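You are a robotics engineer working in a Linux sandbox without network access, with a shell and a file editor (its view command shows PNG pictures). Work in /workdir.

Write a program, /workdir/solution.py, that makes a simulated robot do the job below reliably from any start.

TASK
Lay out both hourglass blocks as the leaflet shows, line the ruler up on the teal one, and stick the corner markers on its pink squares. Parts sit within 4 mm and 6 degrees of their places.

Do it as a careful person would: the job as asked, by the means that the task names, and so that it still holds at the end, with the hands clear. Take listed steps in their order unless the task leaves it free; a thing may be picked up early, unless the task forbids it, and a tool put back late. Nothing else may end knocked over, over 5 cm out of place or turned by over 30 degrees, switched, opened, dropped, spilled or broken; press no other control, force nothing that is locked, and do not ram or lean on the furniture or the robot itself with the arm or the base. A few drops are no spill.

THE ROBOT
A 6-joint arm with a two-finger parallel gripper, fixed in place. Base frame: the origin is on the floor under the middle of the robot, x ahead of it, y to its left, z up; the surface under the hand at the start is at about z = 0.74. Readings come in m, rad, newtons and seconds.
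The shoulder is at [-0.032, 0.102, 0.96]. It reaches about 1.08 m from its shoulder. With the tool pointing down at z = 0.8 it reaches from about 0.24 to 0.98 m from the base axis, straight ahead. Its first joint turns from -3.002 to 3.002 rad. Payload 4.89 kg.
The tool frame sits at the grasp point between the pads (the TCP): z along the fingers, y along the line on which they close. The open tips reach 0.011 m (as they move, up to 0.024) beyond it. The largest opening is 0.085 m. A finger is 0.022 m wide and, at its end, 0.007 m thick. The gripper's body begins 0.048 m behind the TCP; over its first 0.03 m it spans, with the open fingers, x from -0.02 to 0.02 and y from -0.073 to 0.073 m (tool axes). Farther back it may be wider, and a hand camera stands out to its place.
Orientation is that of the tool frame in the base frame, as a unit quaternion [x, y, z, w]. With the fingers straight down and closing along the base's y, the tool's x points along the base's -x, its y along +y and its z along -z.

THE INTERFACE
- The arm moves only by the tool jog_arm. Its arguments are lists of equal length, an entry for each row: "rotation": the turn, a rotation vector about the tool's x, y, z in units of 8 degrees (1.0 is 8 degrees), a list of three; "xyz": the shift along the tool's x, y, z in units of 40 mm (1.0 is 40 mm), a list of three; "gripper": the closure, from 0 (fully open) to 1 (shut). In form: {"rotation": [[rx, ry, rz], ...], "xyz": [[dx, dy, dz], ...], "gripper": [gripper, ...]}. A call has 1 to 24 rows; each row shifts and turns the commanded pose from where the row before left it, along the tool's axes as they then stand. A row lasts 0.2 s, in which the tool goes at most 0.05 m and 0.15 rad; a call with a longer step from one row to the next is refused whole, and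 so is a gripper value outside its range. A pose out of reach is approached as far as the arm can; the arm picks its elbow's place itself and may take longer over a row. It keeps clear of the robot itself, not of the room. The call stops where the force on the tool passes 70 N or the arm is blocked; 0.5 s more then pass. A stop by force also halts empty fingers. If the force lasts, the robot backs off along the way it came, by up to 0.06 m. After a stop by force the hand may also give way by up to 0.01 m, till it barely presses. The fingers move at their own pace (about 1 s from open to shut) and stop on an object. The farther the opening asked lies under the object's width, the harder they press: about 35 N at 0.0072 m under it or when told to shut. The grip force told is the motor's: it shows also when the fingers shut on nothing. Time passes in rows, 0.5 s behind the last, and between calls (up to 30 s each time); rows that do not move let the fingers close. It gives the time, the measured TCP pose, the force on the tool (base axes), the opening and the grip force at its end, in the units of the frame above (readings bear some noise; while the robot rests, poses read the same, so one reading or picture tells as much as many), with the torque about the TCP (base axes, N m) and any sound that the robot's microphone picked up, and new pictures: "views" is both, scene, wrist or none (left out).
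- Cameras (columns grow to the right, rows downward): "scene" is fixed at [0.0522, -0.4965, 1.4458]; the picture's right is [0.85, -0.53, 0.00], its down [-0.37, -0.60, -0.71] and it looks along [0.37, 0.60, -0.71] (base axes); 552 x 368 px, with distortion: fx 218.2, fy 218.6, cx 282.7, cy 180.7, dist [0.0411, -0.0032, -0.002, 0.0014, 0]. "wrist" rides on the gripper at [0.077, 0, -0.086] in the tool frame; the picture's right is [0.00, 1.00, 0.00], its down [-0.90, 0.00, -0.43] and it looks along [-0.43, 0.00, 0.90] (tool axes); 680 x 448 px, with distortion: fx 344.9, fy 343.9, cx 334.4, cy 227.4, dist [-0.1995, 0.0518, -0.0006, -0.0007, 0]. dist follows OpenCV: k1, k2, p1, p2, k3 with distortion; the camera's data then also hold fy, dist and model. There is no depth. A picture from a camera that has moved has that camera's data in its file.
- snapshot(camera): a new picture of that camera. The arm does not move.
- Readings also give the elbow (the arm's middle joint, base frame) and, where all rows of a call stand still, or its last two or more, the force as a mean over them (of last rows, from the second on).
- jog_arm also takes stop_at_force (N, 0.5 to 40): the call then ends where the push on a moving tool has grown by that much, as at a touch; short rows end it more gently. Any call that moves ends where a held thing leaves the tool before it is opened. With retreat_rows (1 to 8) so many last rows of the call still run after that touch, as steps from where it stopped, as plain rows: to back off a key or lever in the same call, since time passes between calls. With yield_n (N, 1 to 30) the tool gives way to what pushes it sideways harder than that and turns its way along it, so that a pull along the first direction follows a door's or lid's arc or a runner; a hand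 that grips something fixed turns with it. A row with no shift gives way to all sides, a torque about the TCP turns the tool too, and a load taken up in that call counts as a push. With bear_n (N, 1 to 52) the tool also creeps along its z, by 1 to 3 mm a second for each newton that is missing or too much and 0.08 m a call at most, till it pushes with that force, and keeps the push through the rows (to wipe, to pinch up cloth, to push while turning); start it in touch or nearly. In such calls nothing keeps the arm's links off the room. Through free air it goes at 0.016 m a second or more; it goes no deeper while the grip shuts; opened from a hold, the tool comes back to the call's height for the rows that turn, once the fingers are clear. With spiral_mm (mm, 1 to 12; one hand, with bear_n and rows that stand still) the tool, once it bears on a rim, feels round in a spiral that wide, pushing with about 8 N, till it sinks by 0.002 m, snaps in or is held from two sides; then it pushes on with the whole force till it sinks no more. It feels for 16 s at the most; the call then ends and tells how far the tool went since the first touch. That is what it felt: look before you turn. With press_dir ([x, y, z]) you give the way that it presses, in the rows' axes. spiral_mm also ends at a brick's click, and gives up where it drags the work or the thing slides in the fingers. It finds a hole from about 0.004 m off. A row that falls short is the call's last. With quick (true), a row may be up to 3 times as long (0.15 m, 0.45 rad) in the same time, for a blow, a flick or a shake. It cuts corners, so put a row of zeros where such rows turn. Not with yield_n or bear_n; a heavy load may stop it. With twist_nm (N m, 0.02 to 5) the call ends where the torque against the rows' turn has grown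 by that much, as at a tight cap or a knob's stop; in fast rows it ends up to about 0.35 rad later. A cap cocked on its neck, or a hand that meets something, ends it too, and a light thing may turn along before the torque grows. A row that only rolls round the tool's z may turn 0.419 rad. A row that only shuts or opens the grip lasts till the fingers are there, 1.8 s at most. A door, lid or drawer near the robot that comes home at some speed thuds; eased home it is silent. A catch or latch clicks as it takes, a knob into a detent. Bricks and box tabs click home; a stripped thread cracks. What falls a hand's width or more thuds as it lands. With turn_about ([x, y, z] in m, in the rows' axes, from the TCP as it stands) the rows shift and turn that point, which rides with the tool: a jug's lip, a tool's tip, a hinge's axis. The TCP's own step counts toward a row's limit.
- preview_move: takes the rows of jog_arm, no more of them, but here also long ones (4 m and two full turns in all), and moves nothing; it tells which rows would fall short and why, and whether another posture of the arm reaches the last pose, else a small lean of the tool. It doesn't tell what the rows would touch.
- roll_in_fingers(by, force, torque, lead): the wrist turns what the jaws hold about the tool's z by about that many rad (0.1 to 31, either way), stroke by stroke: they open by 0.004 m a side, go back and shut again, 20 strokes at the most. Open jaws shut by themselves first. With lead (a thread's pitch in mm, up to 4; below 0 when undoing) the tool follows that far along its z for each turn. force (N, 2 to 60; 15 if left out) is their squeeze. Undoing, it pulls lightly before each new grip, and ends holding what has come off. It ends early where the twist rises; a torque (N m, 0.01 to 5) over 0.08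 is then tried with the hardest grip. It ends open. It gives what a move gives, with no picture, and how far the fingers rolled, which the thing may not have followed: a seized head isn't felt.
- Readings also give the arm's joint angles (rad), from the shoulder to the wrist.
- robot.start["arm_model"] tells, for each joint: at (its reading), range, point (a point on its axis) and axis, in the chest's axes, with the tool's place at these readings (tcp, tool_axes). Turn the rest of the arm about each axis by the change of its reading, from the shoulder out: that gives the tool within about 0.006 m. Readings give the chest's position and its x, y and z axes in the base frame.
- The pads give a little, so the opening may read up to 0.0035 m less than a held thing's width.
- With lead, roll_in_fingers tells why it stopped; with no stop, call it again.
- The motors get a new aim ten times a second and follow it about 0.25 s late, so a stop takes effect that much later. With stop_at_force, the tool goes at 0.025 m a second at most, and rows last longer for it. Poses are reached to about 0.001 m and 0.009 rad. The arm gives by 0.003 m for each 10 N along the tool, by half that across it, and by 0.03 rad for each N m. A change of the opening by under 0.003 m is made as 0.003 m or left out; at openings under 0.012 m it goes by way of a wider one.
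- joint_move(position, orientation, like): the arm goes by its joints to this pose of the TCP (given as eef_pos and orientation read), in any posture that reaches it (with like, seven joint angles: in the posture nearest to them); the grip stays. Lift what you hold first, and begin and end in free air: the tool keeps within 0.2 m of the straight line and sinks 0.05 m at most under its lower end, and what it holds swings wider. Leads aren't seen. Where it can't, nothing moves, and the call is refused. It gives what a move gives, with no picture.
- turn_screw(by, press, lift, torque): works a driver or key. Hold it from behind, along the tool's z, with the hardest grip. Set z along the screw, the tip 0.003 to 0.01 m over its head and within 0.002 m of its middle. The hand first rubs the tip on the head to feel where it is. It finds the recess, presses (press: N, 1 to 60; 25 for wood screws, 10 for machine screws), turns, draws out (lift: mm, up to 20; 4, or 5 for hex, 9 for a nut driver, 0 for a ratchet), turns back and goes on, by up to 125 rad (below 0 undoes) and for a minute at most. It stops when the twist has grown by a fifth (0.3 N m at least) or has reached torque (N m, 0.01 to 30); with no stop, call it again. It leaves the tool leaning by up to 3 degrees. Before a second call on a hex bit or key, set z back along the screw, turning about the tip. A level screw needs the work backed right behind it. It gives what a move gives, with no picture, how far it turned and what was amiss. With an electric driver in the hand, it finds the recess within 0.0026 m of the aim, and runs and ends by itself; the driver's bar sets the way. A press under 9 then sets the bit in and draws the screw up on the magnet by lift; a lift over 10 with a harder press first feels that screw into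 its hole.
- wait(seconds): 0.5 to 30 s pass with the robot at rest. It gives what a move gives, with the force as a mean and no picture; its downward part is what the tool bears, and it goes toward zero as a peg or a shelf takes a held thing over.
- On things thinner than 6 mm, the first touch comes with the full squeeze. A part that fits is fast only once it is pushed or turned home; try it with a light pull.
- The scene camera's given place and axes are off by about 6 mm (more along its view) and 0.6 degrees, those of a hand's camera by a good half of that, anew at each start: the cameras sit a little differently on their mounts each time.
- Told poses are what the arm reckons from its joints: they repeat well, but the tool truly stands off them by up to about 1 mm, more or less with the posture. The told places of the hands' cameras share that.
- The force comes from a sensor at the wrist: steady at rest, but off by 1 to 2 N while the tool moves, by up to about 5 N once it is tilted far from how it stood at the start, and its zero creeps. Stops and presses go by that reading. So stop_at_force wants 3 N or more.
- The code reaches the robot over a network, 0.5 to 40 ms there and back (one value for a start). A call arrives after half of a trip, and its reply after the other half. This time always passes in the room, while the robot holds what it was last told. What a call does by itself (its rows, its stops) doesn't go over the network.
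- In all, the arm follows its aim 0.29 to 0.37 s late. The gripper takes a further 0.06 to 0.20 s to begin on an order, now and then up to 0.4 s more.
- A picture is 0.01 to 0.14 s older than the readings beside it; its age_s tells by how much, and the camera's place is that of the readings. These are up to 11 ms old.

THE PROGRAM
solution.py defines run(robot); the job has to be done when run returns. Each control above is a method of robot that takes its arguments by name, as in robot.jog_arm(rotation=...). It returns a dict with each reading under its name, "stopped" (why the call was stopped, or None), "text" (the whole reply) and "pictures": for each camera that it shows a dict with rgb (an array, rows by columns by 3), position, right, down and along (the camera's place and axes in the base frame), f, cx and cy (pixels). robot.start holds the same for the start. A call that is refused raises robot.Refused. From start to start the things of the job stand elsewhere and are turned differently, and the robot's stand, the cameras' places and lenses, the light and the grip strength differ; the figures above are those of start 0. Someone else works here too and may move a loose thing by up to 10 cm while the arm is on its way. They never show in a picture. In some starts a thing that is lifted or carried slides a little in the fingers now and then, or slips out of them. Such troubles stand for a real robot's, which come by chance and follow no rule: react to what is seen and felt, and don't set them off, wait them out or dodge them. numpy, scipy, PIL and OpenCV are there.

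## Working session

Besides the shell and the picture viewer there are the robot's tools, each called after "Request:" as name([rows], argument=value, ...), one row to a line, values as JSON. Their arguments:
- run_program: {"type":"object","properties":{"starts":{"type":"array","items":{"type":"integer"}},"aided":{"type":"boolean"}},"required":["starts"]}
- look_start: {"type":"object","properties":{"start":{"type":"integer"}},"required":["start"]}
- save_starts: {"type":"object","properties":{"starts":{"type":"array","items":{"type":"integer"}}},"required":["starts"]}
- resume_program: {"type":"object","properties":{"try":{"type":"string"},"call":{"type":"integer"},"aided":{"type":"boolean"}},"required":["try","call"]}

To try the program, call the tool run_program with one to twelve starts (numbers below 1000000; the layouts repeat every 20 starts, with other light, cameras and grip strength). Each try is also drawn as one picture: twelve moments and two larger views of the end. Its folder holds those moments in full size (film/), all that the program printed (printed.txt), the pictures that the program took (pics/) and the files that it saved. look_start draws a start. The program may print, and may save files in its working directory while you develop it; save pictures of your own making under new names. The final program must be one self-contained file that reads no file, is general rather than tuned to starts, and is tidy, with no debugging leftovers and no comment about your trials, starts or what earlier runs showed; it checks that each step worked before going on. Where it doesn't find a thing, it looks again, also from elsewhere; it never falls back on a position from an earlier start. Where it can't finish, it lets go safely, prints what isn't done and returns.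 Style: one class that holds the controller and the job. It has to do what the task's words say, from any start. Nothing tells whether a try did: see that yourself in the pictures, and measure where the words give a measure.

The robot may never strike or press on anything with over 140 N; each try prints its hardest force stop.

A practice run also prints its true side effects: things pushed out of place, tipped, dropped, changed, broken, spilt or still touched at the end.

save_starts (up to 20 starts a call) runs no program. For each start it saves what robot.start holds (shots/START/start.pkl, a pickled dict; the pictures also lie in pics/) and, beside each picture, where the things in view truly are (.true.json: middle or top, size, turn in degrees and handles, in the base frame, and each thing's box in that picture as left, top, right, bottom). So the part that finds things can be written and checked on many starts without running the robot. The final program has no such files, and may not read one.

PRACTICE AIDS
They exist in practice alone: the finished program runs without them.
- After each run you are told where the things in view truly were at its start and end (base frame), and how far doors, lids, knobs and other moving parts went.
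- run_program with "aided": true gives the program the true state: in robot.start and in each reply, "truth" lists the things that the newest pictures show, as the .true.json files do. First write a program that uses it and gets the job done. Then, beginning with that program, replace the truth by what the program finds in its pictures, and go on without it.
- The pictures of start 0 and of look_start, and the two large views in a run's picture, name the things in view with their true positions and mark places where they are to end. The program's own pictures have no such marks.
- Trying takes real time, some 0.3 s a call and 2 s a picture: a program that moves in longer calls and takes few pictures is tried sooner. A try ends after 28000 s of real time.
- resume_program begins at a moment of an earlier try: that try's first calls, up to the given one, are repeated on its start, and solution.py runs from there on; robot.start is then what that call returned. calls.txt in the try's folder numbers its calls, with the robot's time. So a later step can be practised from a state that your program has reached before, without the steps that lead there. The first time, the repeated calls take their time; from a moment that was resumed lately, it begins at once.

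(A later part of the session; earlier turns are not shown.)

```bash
            if abs(self.wrist_turn(pose)) < WRIST_LIMIT and self.reachable(pose):
                self.travel(pose, pose[2, 3])
                view = self.look()
                self.board = self.board_in(view, guess, (0.25, 0.2), np.arange(0, 360, 2) * DEG, 0.01)
                if self.board is not None:
                    return view
        return None

    def calibrate(self, first_view):
        """Learns how the hand's camera really sits from views of the board; tells whether they agree."""
        views, shape = [first_view], self.shapes["board"]
        for yaw, pitch, roll, gap in ((0, -15, 0, 0.26), (0, 10, 20, 0.24), (80, 10, 0, 0.24),
                                      (-80, 10, 0, 0.24), (0, 10, -20, 0.24)):
            pose = self.looking_at(self.board[:3, 3], yaw_of(self.board) + (90 + yaw) * DEG, gap,
                                   pitch * DEG, roll * DEG)
            if self.clear_of_leaflet(pose) and self.move(pose):
                views.append(self.look())
        self.mount = np.eye(4)
        pose = self.fit(views, shape, self.board, (0.01, 0.01, 0.01, 0.002, 0.002, 0.05), (14, 10, 6, 4, 2, 2),
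                        mount_spread=(0.004, 0.004, 0.006, 0.01, 0.01, 0.01))
        self.board = levelled(pose)
        if len(views) > 3 and min(self.support(view, shape, pose) for view in views) > 0.65:
            return True
        self.mount = np.eye(4)
        return False

    def track_board(self, view):
        """Updates the board's pose, and that of what lies on it, from a picture; tells whether it shows there."""
        shape = self.shapes["board"]
        held = [self.body(self.held.kind, view.hand @ self.held.in_hand, 4 * MM)] if self.held else []
        uncovered = self.behind(view, held + [self.body(p.kind, p.pose, 4 * MM) for p in self.parts])
        pose = self.fit([uncovered], shape, self.board, (0.01, 0.01, 0, 0, 0, 0.05), (6, 4, 2, 2))
        if self.support(uncovered, shape, pose) < 0.65 or self.drawn(uncovered, shape, pose)[2].sum() < 60:
            pose = self.board_in(self.behind(view, held), self.board, (0.13, 0.13), np.arange(-45, 46, 1.5) * DEG)
            if pose is None:
                return False
        for part in self.parts:
            if part.step:
                part.pose = pose @ between(self.board, part.pose)
        self.board = pose
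        return True

    def find_board_again(self):
        """Looks for the board from higher up, after it has gone from the close view."""
        for across, along in ((0, -0.03), (0, -0.15), (-0.15, -0.05), (0.15, -0.05)):
            place = transform(self.board, (across, along, 0))
            if self.track_board(self.look_at(place, yaw_of(self.mat) + np.pi / 2, 0.38)):
                return True
        return False

    # ------------------------------------------------------------------ the parts

    @staticmethod
    def body(kind, pose, margin=0.0):
        """The corners of a part, grown sideways by a margin."""
        outline = (OUTLINE[kind][:, None] + square(margin)).reshape(-1, 2)
        return transform(pose, at_height(outline, 0, THICKNESS[kind]))

    def obstacles(self, but=None):
        """The corners of everything on the desk that a finger could land on."""
        fixed = [transform(self.mat, at_height(rectangle(*MAT), 0)),
                 transform(self.board, at_height(rectangle(-BOARD_HALF[0], -BOARD_HALF[1], *BOARD_HALF), 0))]
        fixed += [transform(self.board, at_height(rectangle(*fence), FENCE_HEIGHT)) for fence in FENCES]
        knobs = [transform(p.pose, at_height(square(13 * MM, *KNOB), KNOB_TOP))
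                 for p in self.parts if p.kind == "ruler" and p is not but]
        return fixed + knobs + [self.body(p.kind, p.pose) for p in self.parts if p is not but]

    def is_free(self, corners, but=None):
        """Whether a body stays above everything that it overlaps."""
        return not any(other[:, 2].max() > corners[:, 2].min() + 0.5 * MM and overlap(corners, other)
                       for other in self.obstacles(but))

    def settled(self, kind, pose):
        """The pose made exactly level if it is nearly so at the height of a surface that parts lie on."""
        surfaces = self.board[2, 3] + np.array([-BOARD_THICKNESS - MAT_THICKNESS, -BOARD_THICKNESS, 0,
                                                THICKNESS["patch"], THICKNESS["patch"] + THICKNESS["ruler"]])
        nearest = surfaces[np.argmin(abs(surfaces - pose[2, 3]))]
        if tilt_of(pose) < {"patch": 3, "marker": 9, "ruler": 1.5}[kind] * DEG and abs(nearest - pose[2, 3]) < 2 * MM:
            top = transform(pose, UP * THICKNESS[kind] * (kind != "ruler"))
            return frame(top[0], top[1], nearest, yaw_of(pose))
        return pose

    def note(self, sightings):
        """Takes sighted parts into the list of loose ones, unless they are laid already or on the leaflet."""
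        for seen in sightings:
            x, y = between(self.mat, seen.pose)[:2, 3]
            twins = [p for p in self.parts if p.kind == seen.kind and p.colour == seen.colour
                     and (p.kind == "ruler" or distance(p.pose, seen.pose) < 18 * MM)]
            if abs(x) < 0.27 and y > 0.15:
                continue
            if not twins:
                self.parts.append(seen)
            elif twins[0].step is None and seen.support > twins[0].support - 0.1:
                twins[0].pose, twins[0].support = seen.pose, seen.support

    def forget(self, part):
        self.parts = [other for other in self.parts if other is not part]

    def scan(self, place, gap):
        """Looks at a place on the desk and notes the parts round it."""
        view = self.look_at(transform(self.mat, (*place, 0)), yaw_of(self.mat) + np.pi / 2, gap)
        for kind in THICKNESS:
            self.note(self.parts_in(view, kind, self.mat @ frame(*place), (0.58 * gap, 0.5 * gap)))

    def survey(self, wanted=None):
        """Looks the desk over for loose parts; then again, more widely, till the wanted step has one."""
        self.parts = [part for part in self.parts if part.step]
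        for across in (0.0, 0.3, -0.32):
            self.scan((across, -0.07), 0.47)
        further = [(0.0, 0.0), (-0.25, 0.03), (-0.25, -0.16), (-0.48, -0.14), (-0.48, 0.08), (0.0, -0.17),
                   (0.25, -0.16), (0.42, -0.14), (0.42, 0.08), (0.25, 0.03)]
        for place in further:
            if wanted is None or self.spares(wanted):
                return
            self.scan(place, 0.3)

    def spares(self, step):
        return [p for p in self.parts if p.step is None and (p.kind, p.colour) == (step.kind, step.colour)]

    def free_spot(self, part):
        """The nearest level place on the mat that has room for a part and for the fingers round it."""
        cell = 5 * MM
        xs, ys = np.arange(MAT[0], MAT[2], cell), np.arange(MAT[1], MAT[3], cell)
        free = np.zeros((len(ys), len(xs)), np.uint8)
        free[1:-1, 1:-1] = 1
        for corners in self.obstacles(but=part)[1:]:
            cells = (transform(np.linalg.inv(self.mat), corners)[:, :2] - MAT[:2]) / cell
            cv2.fillConvexPoly(free, cv2.convexHull(cells.round().astype(np.int32)), 0)
        places = transform(self.mat, np.dstack([*np.meshgrid(xs, ys), np.zeros(free.shape)]))
        reach = np.linalg.norm(places[..., :2] - self.base_axis, axis=2)
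        room = cv2.distanceTransform(free, cv2.DIST_L2, 5) * cell * ((reach > 0.34) & (reach < 0.88))
        needed = {"patch": 0.065, "marker": 0.04, "ruler": 0.11}[part.kind]
        merit = np.minimum(room, needed) - 0.01 * np.linalg.norm(places - part.pose[:3, 3], axis=2)
        return places[np.unravel_index(np.argmax(merit), merit.shape)]

E
cat > src/e_hand.py <<'E'
    # ------------------------------------------------------------------ picking

    @staticmethod
    def fingertips(hand, width, gap):
        """For each finger, the corners of the space that its tip sweeps between a grip and `gap` wider."""
        return [transform(hand, at_height(rectangle(-FINGER_HALF_WIDTH, side * width / 2, FINGER_HALF_WIDTH,
                                                    side * (width / 2 + gap + FINGER_THICKNESS)), -tip_reach(width)))
                for side in (-1, 1)]

    def grip_on(self, part, turn, lean):
        """The hand's pose for gripping a part, turned on it and leaning about the closing line."""
        width = GRIP_WIDTH[part.kind]
        spot = (*KNOB, 12 * MM) if part.kind == "ruler" else (0, 0, 1.8 * MM)
        grip = part.pose @ frame(*spot, turn) @ twist(turn=(0, lean, 0)) @ twist(UP * tip_reach(width))
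        ground = self.body(part.kind, part.pose)[:, 2].min()
        shortfall = ground + 1.0 * MM - np.vstack(self.fingertips(grip, width, 0))[:, 2].min()
        return grip @ twist(UP * np.clip(shortfall / grip[2, 2], 0, 3 * MM))

    def release_pose(self, kind, goal, in_hand):
        """The hand's pose that puts a held part at a goal; a marker goes whichever way round suits the wrist."""
        poses = [goal @ frame(yaw=turn * np.pi / 2) @ np.linalg.inv(in_hand) for turn in range(4 if kind == "marker" else 1)]
        return min(poses, key=lambda pose: abs(self.wrist_turn(pose)))

    def can_release(self, pose):
        return abs(self.wrist_turn(pose)) < WRIST_LIMIT and self.clear_of_leaflet(pose)

    def grip_choices(self, part, goal):
        """The ways to grip a part for which the fingers and the wrist have room, the best first."""
        count = {"patch": 2, "marker": 4, "ruler": 8}[part.kind]
        leans = (0, -15 * DEG) if part.kind == "ruler" else (0,)
        choices = []
        for index, lean in product(range(count), leans):
            turn = index * 2 * np.pi / count
            grip = self.grip_on(part, turn, lean)
            gaps = [gap for gap in np.array([8, 5, 3]) * MM
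                    if all(self.is_free(tip, part) or tilt_of(part.pose) > 3 * DEG and self.clear_of_parts(tip, part)
                           for tip in self.fingertips(grip, GRIP_WIDTH[part.kind], gap))]
            if not gaps or abs(self.wrist_turn(grip)) > WRIST_LIMIT or not self.clear_of_leaflet(grip):
                continue
            release = self.release_pose(part.kind, goal, between(grip, part.pose))
            cost = (self.wrist_turn(grip) ** 2 + self.wrist_turn(release) ** 2) / 5 + 20 * (not self.can_release(release))
            cost += (8 * MM - gaps[0]) / (3 * MM) + 10 * abs(lean) + 6 * abs(grip[2, 1])
            choices.append(SimpleNamespace(turn=turn, lean=lean, gap=gaps[0], cost=cost))
        return sorted(choices, key=lambda choice: choice.cost)

    def clear_of_parts(self, corners, but):
        return not any(overlap(corners, self.body(p.kind, p.pose)) for p in self.parts if p is not but)

    def sight(self, part):
        """Looks at a part from above and updates its pose; the picture, or None if the part has gone."""
        place = transform(part.pose, (*KNOB, 0) if part.kind == "ruler" else (0, 0, 0))
        gap = {"patch": 0.2, "marker": 0.17, "ruler": 0.24}[part.kind]
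        view = self.look_at(place, self.arm_heading(place), gap)
        pose = self.refine([view], part.kind, levelled(part.pose), 12 * MM, 15 * DEG, self.likely_tilt(part))
        if not self.is_there(view, part, pose):
            self.forget(part)
            self.note(self.parts_in(view, part.kind, levelled(part.pose), (0.13, 0.13)))
            return None
        part.pose = pose
        return view

    @staticmethod
    def likely_tilt(part):
        return {"patch": 14, "marker": 32, "ruler": 5}[part.kind] * DEG

    def pick(self, part, goal):
        """Picks a part up in a way that suits its goal; tells whether it is in the hand."""
        kind, width = part.kind, GRIP_WIDTH[part.kind]
        self.asked_opening = min(FULL_OPENING, width + 16 * MM)
        views = [self.sight(part)]
        if views[0] is None:
            return False
        part.misses += 1
        choice = None
        for _ in range(3):
            choices = self.grip_choices(part, goal)
            choices = choices[(part.misses - 1) // 2 % max(1, len(choices)):] + choices
            if choice and any((c.turn, c.lean) == (choice.turn, choice.lean) for c in choices[:2]):
                choice = next(c for c in choices if (c.turn, c.lean) == (choice.turn, choice.lean))
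                break
            choice = next((c for c in choices if self.reachable(self.grip_on(part, c.turn, c.lean))), None)
            if choice is None:
                self.make_room(part)
                return False
            self.travel(self.grip_on(part, choice.turn, choice.lean) @ frame(z=24 * MM), self.travel_height())
            views.append(self.look())
            pose = self.fit(views, self.shapes[kind], part.pose, (0.005, 0.005, 0.006, 0.15, 0.15, 0.1), (10, 6, 4, 2, 2))
            if not all(self.is_there(view, part, pose) for view in (views[0], views[-1])):
                return False
            part.pose = self.settled(kind, pose)
        grip = self.grip_on(part, choice.turn, choice.lean)
        self.asked_opening = width + 2 * choice.gap
        self.move_exactly(grip @ frame(z=(KNOB_TOP - 8 * MM) if kind == "ruler" else 10 * MM), 0.01)
        self.move(grip, 3 * MM, stop_at_force=5)
        if between(grip, self.hand())[2, 3] < 2.5 * MM:
            self.set_opening(width - 5 * MM)
            if abs(self.opening() - width) < 3 * MM:
                self.forget(part)
                self.held, part.step, part.in_hand = part, None, between(self.hand(), part.pose)
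                self.move(frame(z=0.035) @ self.aim, 0.01)
                return self.still_held()
            self.set_opening(width + 2 * choice.gap)
        self.move(self.aim @ frame(z=0.03), 0.015)
        return False

    def still_held(self):
        """Whether the fingers still press on the part; it counts as lost if they don't."""
        if self.held and self.opening() < self.asked_opening + 1.5 * MM:
            self.held = None
        return self.held is not None

    def see_held(self, view):
        """Updates how the part sits in the fingers; tells whether the picture shows it there."""
        part, shape = self.held, self.shapes[self.held.kind]
        spread = (0.004, 0.002, 0.002, 0.02, 0.08, 0.05 if part.kind == "ruler" else 0.02)
        if part.kind == "marker":
            part.in_hand = part.in_hand @ frame(yaw=wrap(yaw_of(part.in_hand), np.pi / 2) - yaw_of(part.in_hand))
        expected = view.hand @ part.in_hand
        pose = self.fit([view], shape, expected, spread, (6, 4, 2, 2))
        if self.support(view, shape, pose, part.kind) < 0.75:
            grip = twist(-UP * tip_reach(GRIP_WIDTH[part.kind]))
            slid = [view.hand @ grip @ twist(UP * drop, (0, pitch, 0)) @ frame(yaw=yaw) @ between(grip, part.in_hand)
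                    for drop in (0, -3 * MM) for pitch in np.arange(-24, 25, 4) * DEG
                    for yaw in (np.arange(-15, 16, 1.5) * DEG if part.kind == "ruler" else (0,))]
            other = self.fit([view], shape, self.best_guess(view, shape, slid, 12 * MM), spread)
            pose = max(pose, other, key=lambda p: self.support(view, shape, p, part.kind))
        if self.support(view, shape, pose, part.kind) < 0.4:
            return False
        part.in_hand = between(view.hand, pose)
        return True

    # ------------------------------------------------------------------ putting down

    def hover(self, goal):
        """Carries the held part to a little above a goal; tells whether it is still held."""
        pose = frame(z=0.024) @ self.release_pose(self.held.kind, goal, self.held.in_hand)
        self.travel(pose, self.travel_height())
        return self.still_held()

    def put_down(self, goal):
        """Lowers the held part till it touches, lets go and draws the hand back."""
        part = self.held
        release = self.release_pose(part.kind, goal, part.in_hand)
        self.move_exactly(frame(z=5 * MM) @ release, 0.01)
        if part.kind == "marker" and goal[2, 3] > self.board[2, 3] + THICKNESS["patch"]:
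            self.move(frame(z=0.3 * MM) @ release, 1.5 * MM)
        else:
            self.move(frame(z=-2 * MM) @ release, 1.5 * MM, stop_at_force=3)
        if self.still_held():
            landed = self.hand() @ part.in_hand
            part.pose = frame(landed[0, 3], landed[1, 3], goal[2, 3], yaw_of(landed))
            self.parts.append(part)
            self.held = None
        self.set_opening(GRIP_WIDTH[part.kind] + 5 * MM)
        self.move(frame(z=0.03) @ self.aim, 0.01)

    def set_aside(self, goal_yaw):
        """Puts the held part on a free spot of the mat, turned toward a yaw as far as the wrist allows."""
        part = self.held
        part.pose = self.hand() @ part.in_hand
        spot = self.free_spot(part)
        goals = [frame(*spot, goal_yaw + turn) for turn in np.array([0, 30, -30, 60, -60, 90, -90, 135, -135, 180]) * DEG]
        goal = next((g for g in goals if self.can_release(self.release_pose(part.kind, g, part.in_hand))), goals[0])
        if self.hover(goal):
            self.put_down(goal)

    def slide(self, part, shift):
        """Slides a part by a level shift, with the shut fingers pressing lightly on its top."""
        spot = (*KNOB, KNOB_TOP) if part.kind == "ruler" else (*OUTLINE[part.kind].mean(axis=0), THICKNESS[part.kind])
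        top = transform(part.pose, spot)
        press = frame(*(top + UP * tip_reach(0)), self.arm_heading(top))
        self.asked_opening = 0.0
        self.travel(frame(z=0.012) @ press, self.travel_height())
        self.move(frame(z=-3 * MM) @ press, 2 * MM, stop_at_force=3)
        if self.state["stopped"] and abs(between(press, self.hand())[2, 3]) < 3 * MM:
            start = self.hand()
            for rests in (3, 1, 1):
                left = shift - (self.hand()[:2, 3] - start[:2, 3])
                if np.linalg.norm(left) < 0.5 * MM:
                    break
                goal = frame(*left) @ self.aim
                self.follow([self.aim] * rests + self.route(self.aim, goal, 2 * MM), bear_n=4)
                self.aim[2, 3] = self.hand()[2, 3]
            part.pose = frame(*(self.hand()[:2, 3] - start[:2, 3])) @ part.pose
        self.move(frame(z=0.02) @ self.aim, 0.01)

    def make_room(self, part):
        """Slides a part that can't be gripped where it lies to the nearest place where it can."""
        start, step = part.pose, part.step
        shifts = [reach * np.array([np.cos(way), np.sin(way)])
                  for reach in (0.014, 0.026, 0.04) for way in yaw_of(self.board) + np.arange(0, 360, 22.5) * DEG]
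        for shift in shifts:
            part.pose = frame(*shift) @ start
            on_the_way = [self.body(part.kind, frame(*shift * share, 1 * MM) @ start) for share in (0.3, 0.6, 1.0)]
            choices = self.grip_choices(part, part.pose) if all(self.is_free(b, part) for b in on_the_way) else []
            if choices and self.reachable(self.grip_on(part, choices[0].turn, choices[0].lean)):
                part.pose = start
                self.slide(part, shift)
                return
        part.pose = start

E
cat > src/f_job.py <<'E'
    # ------------------------------------------------------------------ the job

    @staticmethod
    def leaflet_steps():
        """Every part's place in the board's frame, in the leaflet's order."""
        def step(name, kind, colour, block, place, aside=(0.0, 0.0)):
            return SimpleNamespace(name=name, kind=kind, colour=colour, block=block, place=place,
                                   aside=np.array(aside), tries=0, trims=0)

        steps = [step(f"the {colour} {side} patch of block {block + 1}", "patch", colour, block,
                      frame(*BLOCK_CENTRES[block], yaw=turn) @ frame(y=PATCH_FROM_CENTRE), aside)
                 for block, colours in enumerate(BLOCK_COLOURS) for colour, (side, turn, aside) in zip(colours, SIDES)]
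        overhang = RULER_HALF - BLOCK / 2
        ruler = frame(*BLOCK_CENTRES[1]) @ frame(overhang, -overhang, THICKNESS["patch"])
        steps.append(step("the ruler", "ruler", "pink", 1, ruler))
        return steps + [step(f"corner marker {number + 1}", "marker", "white", 1, frame(x, y, THICKNESS["ruler"]))
                        for number, (x, y) in enumerate(PINK_SQUARES)]

    def part_of(self, step):
        return next((part for part in self.parts if part.step is step), None)

    def goal_of(self, step):
        """Where a step's part belongs now. A marker's place rides on the ruler."""
        if step.kind != "marker":
            return self.board @ step.place
        ruler_step = next(other for other in self.steps if other.kind == "ruler")
        ruler = self.part_of(ruler_step)
        return (ruler.pose if ruler else self.goal_of(ruler_step)) @ step.place

    def is_within(self, step, limits):
        part = self.part_of(step)
        if part is None:
            return False
        error = between(self.goal_of(step), part.pose)
        turn = wrap(yaw_of(error), np.pi / 2 if step.kind == "marker" else 2 * np.pi)
        return np.linalg.norm(error[:3, 3]) < limits[0] and abs(turn) < limits[1] and tilt_of(error) < limits[1]

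    def is_done(self, step):
        return self.is_within(step, GOOD if step.trims < 3 else ALLOWED)

    def inspect(self, block):
        """Looks at a block from above and measures the board and all that has been laid there."""
        def view_block():
            place = transform(self.board, (*BLOCK_CENTRES[block], 0))
            return self.look_at(place, yaw_of(self.board) + np.pi / 2, 0.21)

        before, view = self.board, view_block()
        if not self.track_board(view) or distance(before, self.board) > 0.015:
            if distance(before, self.board) == 0 and not self.find_board_again():
                return
            view = view_block()
            self.track_board(view)
        for step in self.steps:
            part = self.part_of(step)
            if part and step.block == block:
                self.measure(view, part)

    def measure(self, view, part):
        """Updates a laid part's pose from a picture, and forgets the part if it isn't there."""
        shape = self.shapes[part.kind]
        above = [self.body(p.kind, p.pose, 2 * MM) for p in self.parts if p.kind == "marker" and p is not part]
        above += [transform(p.pose, at_height(square(14 * MM, *KNOB), 0, KNOB_TOP)) for p in self.parts if p.kind == "ruler"]
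        view = self.behind(view, above)
        pose = self.fit([view], shape, levelled(part.pose), (0.003, 0.003, 0, 0, 0, 0.05))
        if self.support(view, shape, pose, part.kind) < 0.7:
            other = self.refine([view], part.kind, levelled(part.pose), 12 * MM, 12 * DEG, 0)
            pose = max(pose, other, key=lambda p: self.support(view, shape, p, part.kind))
        if self.support(view, shape, pose, part.kind) > 0.35:
            part.pose = pose
        else:
            self.forget(part)

    def bring(self, step, part):
        """Takes a part to its step's place, or for a patch to just beside it."""
        if not self.pick(part, self.goal_of(step)):
            return
        for _ in range(4):
            goal = self.landing(step)
            if not self.can_release(self.release_pose(part.kind, goal, part.in_hand)):
                break
            if not self.hover(goal):
                return
            view = self.look()
            if not self.see_held(view):
                break
            if not self.track_board(view) and not self.find_board_again():
                break
            if not self.still_held():
                return
            if distance(goal, self.landing(step)) < 8 * MM:
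                self.put_down(self.landing(step))
                part.step, part.misses = step, 0
                return
        self.set_aside(yaw_of(self.goal_of(step)))

    def landing(self, step):
        """Where the held part is set down: as near its place as leaves room for the fingers."""
        goal = self.goal_of(step)
        for share in (1.0, 1.2, 1.4):
            landing = frame(*(self.board[:2, :2] @ step.aside * share)) @ goal
            release = self.release_pose(step.kind, landing, self.held.in_hand)
            if all(self.is_free(tip) for tip in self.fingertips(release, GRIP_WIDTH[step.kind], 3.5 * MM)):
                break
        return landing

    def work_on(self, step):
        """One go at bringing a step nearer to done."""
        part, goal = self.part_of(step), self.goal_of(step)
        if part is None:
            if not self.spares(step):
                self.survey(step)
            if not self.spares(step):
                step.tries += 3
                return
            part = min(self.spares(step), key=lambda p: p.misses * 5 + distance(p.pose, goal) * 5
                       + min((c.cost for c in self.grip_choices(p, goal)), default=30))
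            self.bring(step, part)
        elif step.kind == "patch" and self.is_within(step, (0.045, 4 * DEG)):
            step.trims += distance(part.pose, goal) < 5 * MM
            self.slide(part, goal[:2, 3] - part.pose[:2, 3])
        else:
            step.trims += 1
            self.bring(step, part)
        if self.part_of(step):
            self.inspect(step.block)

    def do_steps(self):
        """Works on the first step that isn't done, till a last look at both blocks finds none."""
        checked = False
        while True:
            step = next((step for step in self.steps if not self.is_done(step)), None)
            if step is None and checked or step is not None and step.tries >= 14:
                return
            checked = step is None
            if checked:
                for block in range(len(BLOCK_CENTRES)):
                    self.inspect(block)
            else:
                step.tries += 1
                self.work_on(step)

    def get_ready(self):
        """Finds the board, calibrates the hand's camera on it and lists the loose parts."""
        for _ in range(3):
            view = self.find_board()
            if view is None:
                continue
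            self.mat = self.board @ frame(z=-BOARD_THICKNESS)
            if self.calibrate(view):
                self.mat = self.board @ frame(z=-BOARD_THICKNESS)
                self.survey()
                return True
        return False

    def withdraw(self):
        """Puts down whatever is still held and takes the open hand up and away from the work."""
        if self.still_held():
            self.set_aside(yaw_of(self.hand() @ self.held.in_hand))
        self.asked_opening = FULL_OPENING
        if self.mat is not None:
            self.travel(self.mat @ frame(0, -0.08, 0.25, np.pi / 2), self.mat[2, 3] + 0.15)

    def run(self):
        try:
            if self.get_ready():
                self.do_steps()
            else:
                print("The layout board wasn't found.")
        except self.robot.Refused as refusal:
            print(f"The robot refused a move: {refusal}")
            self.aim = self.hand()
        self.withdraw()
        left = [step.name for step in self.steps if not self.is_within(step, ALLOWED)]
        print("Not done: " + ", ".join(left) + "." if left else "All parts are in their places.")


def run(robot):
    HourglassJob(robot).run()
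E
cat > trace_dev.py <<'E'
# ---- development tracing (not part of the final program)
import pickle as _pk, time as _t, functools as _f
np.set_printoptions(suppress=True,precision=1,linewidth=170)
def _p(p): return '(%.1f %.1f %.1f y%.1f t%.1f)'%(*(p[:3,3]*1000),yaw_of(p)/DEG,tilt_of(p)/DEG)
_V=[]; _L={'truth':None,'n':0}
class _Robot:
    def __init__(s,r): s.r=r; s.start=r.start; s.Refused=r.Refused
    def __getattr__(s,k):
        f=getattr(s.r,k)
        def g(**kw):
            o=f(**kw); _L['n']+=1
            if o.get('truth') and k=='snapshot': _L['truth']=o['truth']
            if k=='snapshot': _V.append((_L['n'],_L['job'].state,o['pictures'],_L['job'].mount.copy(),o.get('truth')))
            if o.get('stopped') and 'changed by as much' not in o['stopped']: print('   STOPPED',_L['n'],o['stopped'][:150],o.get('ft_force'))
            for l in o['text'].split('\n'):
                if 'sound' in l or 'hear' in l or 'click' in l or 'thud' in l: print('   SOUND',_L['n'],l[:150])
            if k=='preview_move' and 'would fall short' in o['text']: print('   short',o['text'][17:130])
            return o
        return g
def _wrap(name,say):
    f=getattr(HourglassJob,name)
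    def g(self,*a,**k):
        r=f(self,*a,**k); t=say(self,r,*a)
        if t: print('%4.0f #%d %s %s'%(self.state['time'],_L['n'],name,t))
        return r
    setattr(HourglassJob,name,g)
def _err(s,st):
    p=s.part_of(st); e=between(s.goal_of(st),p.pose); d=between(s.board,p.pose)[:2,3]-between(s.board,s.goal_of(st))[:2,3]
    return '%d:%.1f,%.1f,%.1f'%([i for i,x in enumerate(s.steps) if x is st][0],*(d*1000),wrap(yaw_of(e),np.pi/2 if st.kind=='marker' else 2*np.pi)/DEG)
_wrap('find_board',lambda s,r:_p(s.board) if r is not None else 'NONE')
_wrap('calibrate',lambda s,r,v:'%s %s mount %s'%(r,_p(s.board),s.mount[:3,3]*1000))
_wrap('survey',lambda s,r,*a:' '.join('%s-%s'%(p.colour[0],p.kind[0])+str((between(s.mat,p.pose)[:2,3]*1000).round().astype(int).tolist()) for p in s.parts if not p.step))
_wrap('sight',lambda s,r,p:'%s %s %s'%(p.colour,p.kind,_p(p.pose) if r is not None else 'GONE'))
_wrap('pick',lambda s,r,p,g:'%s %s w %.1f'%(r or 'FAILED',_p(p.pose),s.opening()*1000)+(' in hand '+_p(p.in_hand) if r else ''))
_wrap('see_held',lambda s,r,v:'%s %s sup %.2f'%(r or 'FAILED',_p(s.held.in_hand),s.support(v,s.shapes[s.held.kind],v.hand@s.held.in_hand,s.held.kind)))
_wrap('hover',lambda s,r,g:None if r else 'LOST')
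_wrap('find_board_again',lambda s,r:'AGAIN %s'%r)
_wrap('board_in',lambda s,r,*a:('BOARD SEARCH '+(_p(r) if r is not None else 'none')) if s.mat is not None else None)
_wrap('set_aside',lambda s,r,*a:'ASIDE')
_wrap('make_room',lambda s,r,*a:'ROOM')
_wrap('put_down',lambda s,r,g:'dz %.1f'%((s.aim[2,3]-0.03+s.parts[-1].in_hand[2,3]-g[2,3])*1000) if hasattr(s.parts[-1],'in_hand') else 'lost')
_wrap('slide',lambda s,r,p,sh:'%s'%(sh*1000))
_wrap('measure',lambda s,r,v,p:None if any(q is p for q in s.parts) else 'MISSING '+p.step.name)
_wrap('inspect',lambda s,r,b:' '.join(_err(s,st) for st in s.steps if st.block==b and s.part_of(st))+' B'+_p(s.board))
def run(robot):
    j=HourglassJob(_Robot(robot)); _L['job']=j; t0=_t.process_time()
    try: j.run()
    finally:
        print('cpu %.0f s, pictures %d'%(_t.process_time()-t0,len(_V)))
        for n,st,pics,m,tr in _V: pics['wrist']['rgb']=cv2.imencode('.png',pics['wrist']['rgb'])[1]
        _pk.dump([(n,{k:v for k,v in st.items() if k!='pictures'},pics,m,tr) for n,st,pics,m,tr in _V],open('views.pkl','wb'))
E
cat > t_detect.py <<'E'
import sys,time,pickle,glob
from core import *
np.set_printoptions(suppress=True,precision=1,linewidth=170)
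BS=(0.01,0.01,0.01,0.002,0.002,0.05)
def truth_of(P):
    T={}
    for r,s in P:
        for t in s['truth']: T[(t['name'],tuple(t['centre']))]=t
    return list(T.values())
for s in map(int,sys.argv[1:]):
    st,P=pickle.load(open(glob.glob(f'runs/0*_start{s}/pics.pkl')[0],'rb'))
    J=HourglassJob(SimpleNamespace(start=st)); V=[]
    G=J.board_guesses()
    for r,p in P: J.state=r; V.append(J.view_of(p['pictures']['wrist']))
    T=truth_of(P); b=[t for t in T if 'layout' in t['name']][0]; B=frame(*b['centre'][:2],0.76,b['yaw']*DEG)
    B1=J.fit(V[1:3]+V[4:],J.shapes['board'],B,BS,(10,6,4,2,2),(0.004,)*3+(0.01,)*3)
    hits={i:[] for i in range(len(T))}; t0=time.time()
    for v,du in zip(V[:4],(0.33,0.11,-0.11,-0.35)):
        for kind in ('patch','marker','ruler'):
            for p in J.parts_in(v,kind,B1@frame(du,-0.06,-0.012),(0.25,0.2)):
                col,pose,sup=p.colour,p.pose,p.support
                c=transform(pose,[0,0,THICKNESS[kind]/2]); 
                ds=[np.linalg.norm(c[:2]-t['centre'][:2]) if kind in t['name'] and (col in t['name'] or kind=='ruler') else 9 for t in T]; i=int(np.argmin(ds))
                if ds[i]<0.012: hits[i].append((ds[i]*1000,abs(wrap(yaw_of(pose)/DEG-T[i]['yaw'],90 if kind=='marker' else 360)),sup))
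                else: print('   FALSE',kind,col,between(B1,pose)[:3,3]*1000,'%.2f'%sup,du)
    H=np.array([h for i in hits for h in hits[i]]); print(s,'n',len(H),'max err',H[:,:2].max(0),'min sup %.2f'%H[:,2].min(),'missed',[(T[i]['name'][:12],T[i]['tilt'],(transform(np.linalg.inv(B1),T[i]['centre'])[:2]*1000).round().tolist()) for i in hits if not hits[i] and any(k in T[i]['name'] for k in THICKNESS)])
for s in range(20):
    st=pickle.load(open(f'shots/{s}/start.pkl','rb')); b=json.load(open(f'shots/{s}/pics/000_scene.true.json'))['things'][0] if (json:=__import__('json')) else 0
    B=frame(*b['centre'][:2],0.76,b['yaw']*DEG); J=HourglassJob(SimpleNamespace(start=st))
    print(s,[(round(distance(B,g)*1000),round(yaw_of(between(B,g))/DEG)) for g in J.board_guesses()],end='; ')
E
python3 build.py trace_dev.py; OMP_NUM_THREADS=1 python3 t_detect.py 101 102 103 104 105 106 107 108 109 110
```

```text
   FALSE patch white [355.5  76.2 -16.7] 0.89 0.33
   FALSE patch white [352.9  73.7 -14. ] 0.61 0.11
   FALSE marker white [-408.9 -201.3  -12.8] 0.67 -0.35
101 n 21 max err [4.1 6.3] min sup 0.60 missed []
   FALSE marker white [360.2  43.6 -10.7] 0.67 0.11
   FALSE marker white [-416.6 -199.9  -12.5] 0.80 -0.35
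102 n 21 max err [2.9 5.5] min sup 0.97 missed []
   FALSE marker white [-345.2 -208.7  -12.9] 0.60 -0.11
   FALSE marker white [-382.5 -214.   -12.9] 0.93 -0.35
103 n 20 max err [4.8 9.4] min sup 0.94 missed []
   FALSE marker white [277.   24.  -12.1] 0.80 0.33
104 n 22 max err [11.1  1.4] min sup 0.52 missed []
   FALSE marker white [263.4 104.  -11.9] 0.60 0.33
105 n 20 max err [2.8 0.9] min sup 0.77 missed []
   FALSE marker white [351.4  78.1  -9.4] 1.00 0.11
106 n 21 max err [3.9 5.5] min sup 0.87 missed []
   FALSE marker white [363.8  83.2 -11.6] 0.67 0.33
   FALSE marker white [362.1  81.  -10.5] 0.80 0.11
   FALSE marker white [-140.7   55.1  -12. ] 0.53 -0.11
107 n 22 max err [3.6 4.4] min sup 0.80 missed []
   FALSE marker white [365.4  77.6 -10.1] 0.67 0.33
   FALSE marker white [296.6  30.  -12.1] 0.60 0.33
   FALSE marker white [350.6 105.6 -12.4] 0.60 0.33
   FALSE marker white [-284.7 -199.4  -12.1] 0.60 -0.35
108 n 24 max err [2.7 1.6] min sup 0.87 missed []
   FALSE patch white [ 58.3  43.3 -12.4] 0.93 0.11
   FALSE patch white [-89.7  42.5  -6.8] 1.00 -0.11
109 n 22 max err [3.5 0.9] min sup 0.60 missed []
   FALSE patch white [84.  -9.6 -3.8] 0.90 0.33
   FALSE marker white [408.4  95.7 -12.3] 0.60 0.33
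   FALSE marker white [   7.1 -213.9  -10.9] 0.53 0.11
110 n 20 max err [4.7 3.2] min sup 0.65 missed []
0 [(13, 0), (370, -84), (276, 3)]; 1 [(7, 1), (153, 4), (154, -80)]; 2 [(6, -1), (82, -1), (128, -1)]; 3 [(17, 0), (111, -90), (81, -3)]; 4 [(32, -3), (198, 9), (216, 6)]; 5 [(12, 0), (104, 0), (106, -90)]; 6 [(6, 0), (113, -90), (87, 0)]; 7 [(3, 0), (263, -6), (511, 0)]; 8 [(25, -1), (117, -1), (180, -4)]; 9 [(4, 0), (94, 0), (347, 90)]; 10 [(16, -3), (272, -9), (245, -3)]; 11 [(11, 2), (162, -85), (455, -4)]; 12 [(16, 0), (172, 3), (118, -84)]; 13 [(7, 1), (92, 1), (145, 1)]; 14 [(17, 0), (331, -78), (260, 6)]; 15 [(13, -1), (87, -1), (126, -91)]; 16 [(5, 0), (121, -90), (131, -99)]; 17 [(4, 0), (120, -90), (118, -99)]; 18 [(9, 0), (87, 0), (111, -90)]; 19 [(41, 0), (209, 15), (291, -75)]; 
```

```bash
cd /workdir; ls; wc -l src/*.py; cat src/a_head.py src/b_init.py
```

```text
build.py
core.py
dev_base.py
dev_metro.py
dev_show.py
dev_util.py
exp1.py
pics
runs
shots
solution.py
src
start0
t_detect.py
tmp
trace_dev.py
  136 src/a_head.py
  146 src/b_init.py
  345 src/c_vision.py
  169 src/d_world.py
  201 src/e_hand.py
  178 src/f_job.py
 1175 total
"""Lays out two hourglass blocks, lines the ruler up on the teal one and sticks on its corner markers.

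Poses are 4x4 matrices in the base frame unless their name says otherwise. The layout board's frame
lies in the middle of its top, x to the right and y toward the back fence. A part's frame lies in the
middle of its underside; a patch's apex points along its -y. The hand's frame is the tool's, turned
upright: z points away from the fingers and x away from the camera.
"""
from itertools import product
from types import SimpleNamespace

import cv2
import numpy as np
from scipy.spatial.transform import Rotation

MM = 0.001
DEG = np.pi / 180
UP = np.array([0.0, 0.0, 1.0])
HAND_TO_TOOL = np.diag([-1.0, 1.0, -1.0, 1.0])

# The kit.
INCH = 25.4 * MM
BLOCK = 4.5 * INCH
BLOCK_CENTRES = ((-92.85 * MM, 12.85 * MM), (62.15 * MM, 12.85 * MM))
BOARD_HALF = (165 * MM, 90 * MM)
BOARD_THICKNESS = 12 * MM
MAT_THICKNESS = 8 * MM
DESK_HEIGHT = 0.74
FENCES = np.array([(-157.7, 70.4, 161.4, 77.6), (-157.7, -44.2, -150.5, 70.4),
                   (-2.7, -44.2, 4.6, 70.4)]) * MM
FENCE_HEIGHT = 4 * MM
PATCH_CORNERS = np.array([(-55.9, 27.5), (0.0, -28.4), (55.9, 27.5)]) * MM
PATCH_FROM_CENTRE = 29.15 * MM
RULER_HALF = 3 * INCH
PINK_SQUARES = np.array([(48.1, 66.2), (48.1, -48.1), (-66.2, -48.1)]) * MM
PINK_HALF = 10 * MM
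KNOB = np.array([8.8, -8.8]) * MM
KNOB_TOP = 27 * MM
MARKER_HALF = 9.4 * MM
THICKNESS = {"patch": 8 * MM, "marker": 9 * MM, "ruler": 3 * MM}
OUTLINE = {"patch": PATCH_CORNERS,
           "marker": np.array([(-1, -1), (1, -1), (1, 1), (-1, 1)]) * MARKER_HALF,
           "ruler": np.array([(-1, -1), (1, -1), (1, 1), (-1, 1)]) * RULER_HALF}
GRIP_WIDTH = {"patch": 55 * MM, "marker": 19 * MM, "ruler": 22 * MM}
MAT = np.array([-0.42, -0.21, 0.42, 0.10])

# The leaflet's order: each block's colours, and for each side its outward turn and how far from its
# place a patch is set down so that the fingers have room. From there it is slid home.
BLOCK_COLOURS = (("navy", "white", "navy", "white"), ("white", "teal", "white", "teal"))
SIDES = (("left", 90 * DEG, (13 * MM, -4 * MM)), ("back", 0.0, (18 * MM, -13 * MM)),
         ("right", -90 * DEG, (14 * MM, -12 * MM)), ("front", 180 * DEG, (0.0, -25 * MM)))

# How near its place a part is brought, and how near it has to be in the end.
GOOD = (1.5 * MM, 2 * DEG)
ALLOWED = (3.2 * MM, 4.5 * DEG)

# The hand: how far the fingertips reach beyond the TCP at each opening, and where the camera rides.
FULL_OPENING = 85 * MM
TIP_REACH = np.array([(0, 23.9), (21, 24.1), (34, 23.1), (51, 20.9), (59, 19), (68, 17), (85, 11)]) * MM
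FINGER_HALF_WIDTH = 11 * MM
FINGER_THICKNESS = 8 * MM
CAMERA_PLACE = np.array([-0.077, 0.0, 0.086])
CAMERA_ALONG = np.array([0.43, 0.0, -0.903])
WRIST_LIMIT = 162 * DEG


def frame(x=0.0, y=0.0, z=0.0, yaw=0.0):
    """A level pose."""
    c, s = np.cos(yaw), np.sin(yaw)
    return np.array([[c, -s, 0, x], [s, c, 0, y], [0, 0, 1, z], [0, 0, 0, 1.0]])


def twist(shift=(0, 0, 0), turn=(0, 0, 0)):
    """The pose made of a shift and a rotation vector."""
    pose = np.eye(4)
    pose[:3, :3] = cv2.Rodrigues(np.array(turn, float))[0]
    pose[:3, 3] = shift
    return pose


def between(start, end):
    """The pose `end` as seen from `start`."""
    return np.linalg.solve(start, end)


def transform(pose, points):
    return np.asarray(points, float) @ pose[:3, :3].T + pose[:3, 3]


def turn_of(pose):
    return Rotation.from_matrix(pose[:3, :3]).as_rotvec()


def yaw_of(pose):
    return np.arctan2(pose[1, 0] - pose[0, 1], pose[0, 0] + pose[1, 1])


def tilt_of(pose):
    return np.arccos(min(1.0, abs(pose[2, 2])))


def levelled(pose):
    return frame(*pose[:3, 3], yaw_of(pose))


def distance(first, second):
    """The level distance between two poses."""
    return np.linalg.norm(first[:2, 3] - second[:2, 3])


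def wrap(angle, period=2 * np.pi):
    return (angle + period / 2) % period - period / 2


def rectangle(x0, y0, x1, y1):
    return np.array([(x0, y0), (x1, y0), (x1, y1), (x0, y1)])


def square(half, x=0.0, y=0.0):
    return rectangle(x - half, y - half, x + half, y + half)


def at_height(outline, *heights):
    """The corners of an outline at each of the heights."""
    return np.array([(x, y, z) for z in heights for x, y in outline])


def overlap(first, second):
    """Whether two convex sets of points overlap, seen from above."""
    hulls = [cv2.convexHull((points[:, :2] / MM).astype(np.float32)) for points in (first, second)]
    return cv2.intersectConvexConvex(*hulls)[0] > 0.5


def tip_reach(opening):
    return np.interp(opening, *TIP_REACH.T)


class HourglassJob:
    """The controller and the job."""

    def __init__(self, robot):
        self.robot = robot
        self.state = robot.start
        self.aim = self.hand()
        self.asked_opening = FULL_OPENING
        self.mount = np.eye(4)
        self.shapes = self.kit_shapes()
        self.steps = self.leaflet_steps()
        self.board = None
        self.mat = None
        self.parts = []
        self.held = None
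        self.base_axis = np.add(self.state["chest position"], robot.start["arm_model"]["point"][0])[:2]
        x, y = self.aim[:2, 3] - self.base_axis
        self.arm_offset = np.hypot(x, y) * np.sin(np.arctan2(y, x) - self.state["joint angles"][0])

    # ------------------------------------------------------------------ the arm

    def hand(self):
        turn = Rotation.from_quat(self.state["orientation"]).as_rotvec()
        return twist(self.state["eef_pos"], turn) @ HAND_TO_TOOL

    def opening(self):
        return self.state["grip_width"]

    def arm_heading(self, place):
        """The direction in which the arm stretches when the hand is over a place."""
        x, y = place[:2] - self.base_axis
        return np.arctan2(y, x) - np.arcsin(np.clip(self.arm_offset / np.hypot(x, y), -1, 1))

    def wrist_turn(self, hand):
        return wrap(yaw_of(hand) - self.arm_heading(hand[:3, 3]))

    def route(self, start, goal, step):
        """Hand poses along a straight line that bends round the arm's base and never overturns the wrist."""
        ends = np.array([start[:3, 3], goal[:3, 3]])
        nearest = min(0.32, *np.linalg.norm(ends[:, :2] - self.base_axis, axis=1))
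        turns = [self.wrist_turn(start), self.wrist_turn(goal)]
        leans = np.array([turn_of(between(levelled(pose), pose)) for pose in (start, goal)])

        def pose_at(share):
            place = ends[0] + share * (ends[1] - ends[0])
            outward = place[:2] - self.base_axis
            place[:2] = self.base_axis + outward * max(1.0, nearest / np.linalg.norm(outward))
            yaw = self.arm_heading(place) + turns[0] + share * (turns[1] - turns[0])
            return frame(*place, yaw) @ twist(turn=leans[0] + share * (leans[1] - leans[0]))

        count = 1
        while True:
            poses = [pose_at(share) for share in np.linspace(0, 1, count + 1)]
            steps = [between(a, b) for a, b in zip(poses, poses[1:])]
            excess = max(max(np.linalg.norm(s[:3, 3]) / step, np.linalg.norm(turn_of(s)) / 0.13) for s in steps)
            if excess <= 1:
                return poses[1:]
            count = int(np.ceil(count * excess))

    def rows(self, poses):
        """The arguments of jog_arm that lead from each pose to the next."""
        steps = [between(a @ HAND_TO_TOOL, b @ HAND_TO_TOOL) for a, b in zip(poses, poses[1:])]
        return {"xyz": [(s[:3, 3] / 0.04).tolist() for s in steps],
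                "rotation": [(turn_of(s) / (8 * DEG)).tolist() for s in steps],
                "gripper": [float(np.clip(1 - self.asked_opening / FULL_OPENING, 0, 1))] * len(steps)}

    def follow(self, poses, **options):
        """Moves the hand through the poses; tells whether it went all the way."""
        for first in range(0, len(poses), 24):
            leg = poses[first:first + 24]
            self.state = self.robot.jog_arm(**self.rows([self.aim, *leg]), **options)
            self.aim = leg[-1]
            if self.state["stopped"] or np.linalg.norm(between(self.aim, self.hand())[:3, 3]) > 10 * MM:
                self.aim = self.hand()
                return False
        return True

    def move(self, goal, step=0.04, **options):
        return self.follow(self.route(self.aim, goal, step) + [goal], **options)

    def move_exactly(self, goal, step=0.04):
        """Moves, then takes out what the joints' stickiness has left over."""
        if not self.move(goal, step):
            return False
        for _ in range(3):
            error = between(goal, self.hand())
            if np.linalg.norm(error[:3, 3]) < 0.7 * MM and np.linalg.norm(turn_of(error)) < 0.6 * DEG:
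                break
            self.aim = self.hand()
            self.move(goal)
        return True

    def set_opening(self, opening):
        self.asked_opening = min(opening, FULL_OPENING)
        self.follow([self.aim])

    def travel(self, goal, height):
        """Goes to a pose by way of a height at which the fingers clear everything."""
        if distance(self.aim, goal) < 0.02 and abs(wrap(yaw_of(goal) - yaw_of(self.aim))) < 10 * DEG:
            return self.move(goal)
        stops = [self.aim, *(frame(z=max(0.0, height - pose[2, 3])) @ pose for pose in (self.aim, goal)), goal]
        poses = [pose for a, b in zip(stops, stops[1:]) if not np.allclose(a, b) for pose in self.route(a, b, 0.04)]
        return self.follow(poses + [goal])

    def reachable(self, *goals):
        """Whether the arm can go to each of the poses in turn."""
        poses = [self.aim]
        for goal in goals:
            route = self.route(poses[-1], goal, 0.1)
            poses += route[::-(len(route) // 8 + 1)][::-1]
        try:
            return "would fall short" not in self.robot.preview_move(**self.rows(poses))["text"]
        except self.robot.Refused:
            return False

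    def clear_of_leaflet(self, hand):
        """Whether the hand keeps out of the space behind the mat in which the leaflet leans."""
        corners = np.vstack([at_height(rectangle(-0.02, -0.05, 0.02, 0.05), -0.02),
                             at_height(rectangle(-0.105, -0.025, 0.06, 0.025), 0.075),
                             at_height(rectangle(-0.02, -0.07, 0.02, 0.07), 0.05),
                             at_height(square(0.05), 0.25)])
        x, y, z = transform(between(self.mat, hand), corners).T
        return not np.any((abs(x) < 0.27) & (z < 0.28) & (y > 0.112 + 0.53 * z))

    def travel_height(self):
        return self.board[2, 3] + 0.085

    @staticmethod
    def looking_at(place, yaw, gap, pitch=0.0, roll=0.0):
        """The hand's pose from which the camera sees a place, `gap` away, clear of the fingers."""
        hand = frame(yaw=yaw) @ twist(turn=(0, pitch, 0)) @ twist(turn=(roll, 0, 0))
        sight = transform(twist(turn=(0, 10 * DEG, 0)), CAMERA_ALONG)
        return twist(place - transform(hand, CAMERA_PLACE + gap * sight)) @ hand

    def look(self):
        return self.view_of(self.robot.snapshot(camera="wrist")["pictures"]["wrist"])

    def look_at(self, place, yaw, gap):
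        """A picture of a place from as nearly straight above as the arm can manage."""
        for pitch in np.array([10, 0, -10, -20, -30]) * DEG:
            pose = self.looking_at(place, yaw, gap, pitch)
            if self.clear_of_leaflet(pose) and self.reachable(pose):
                self.travel(pose, self.travel_height())
                break
        return self.look()
```

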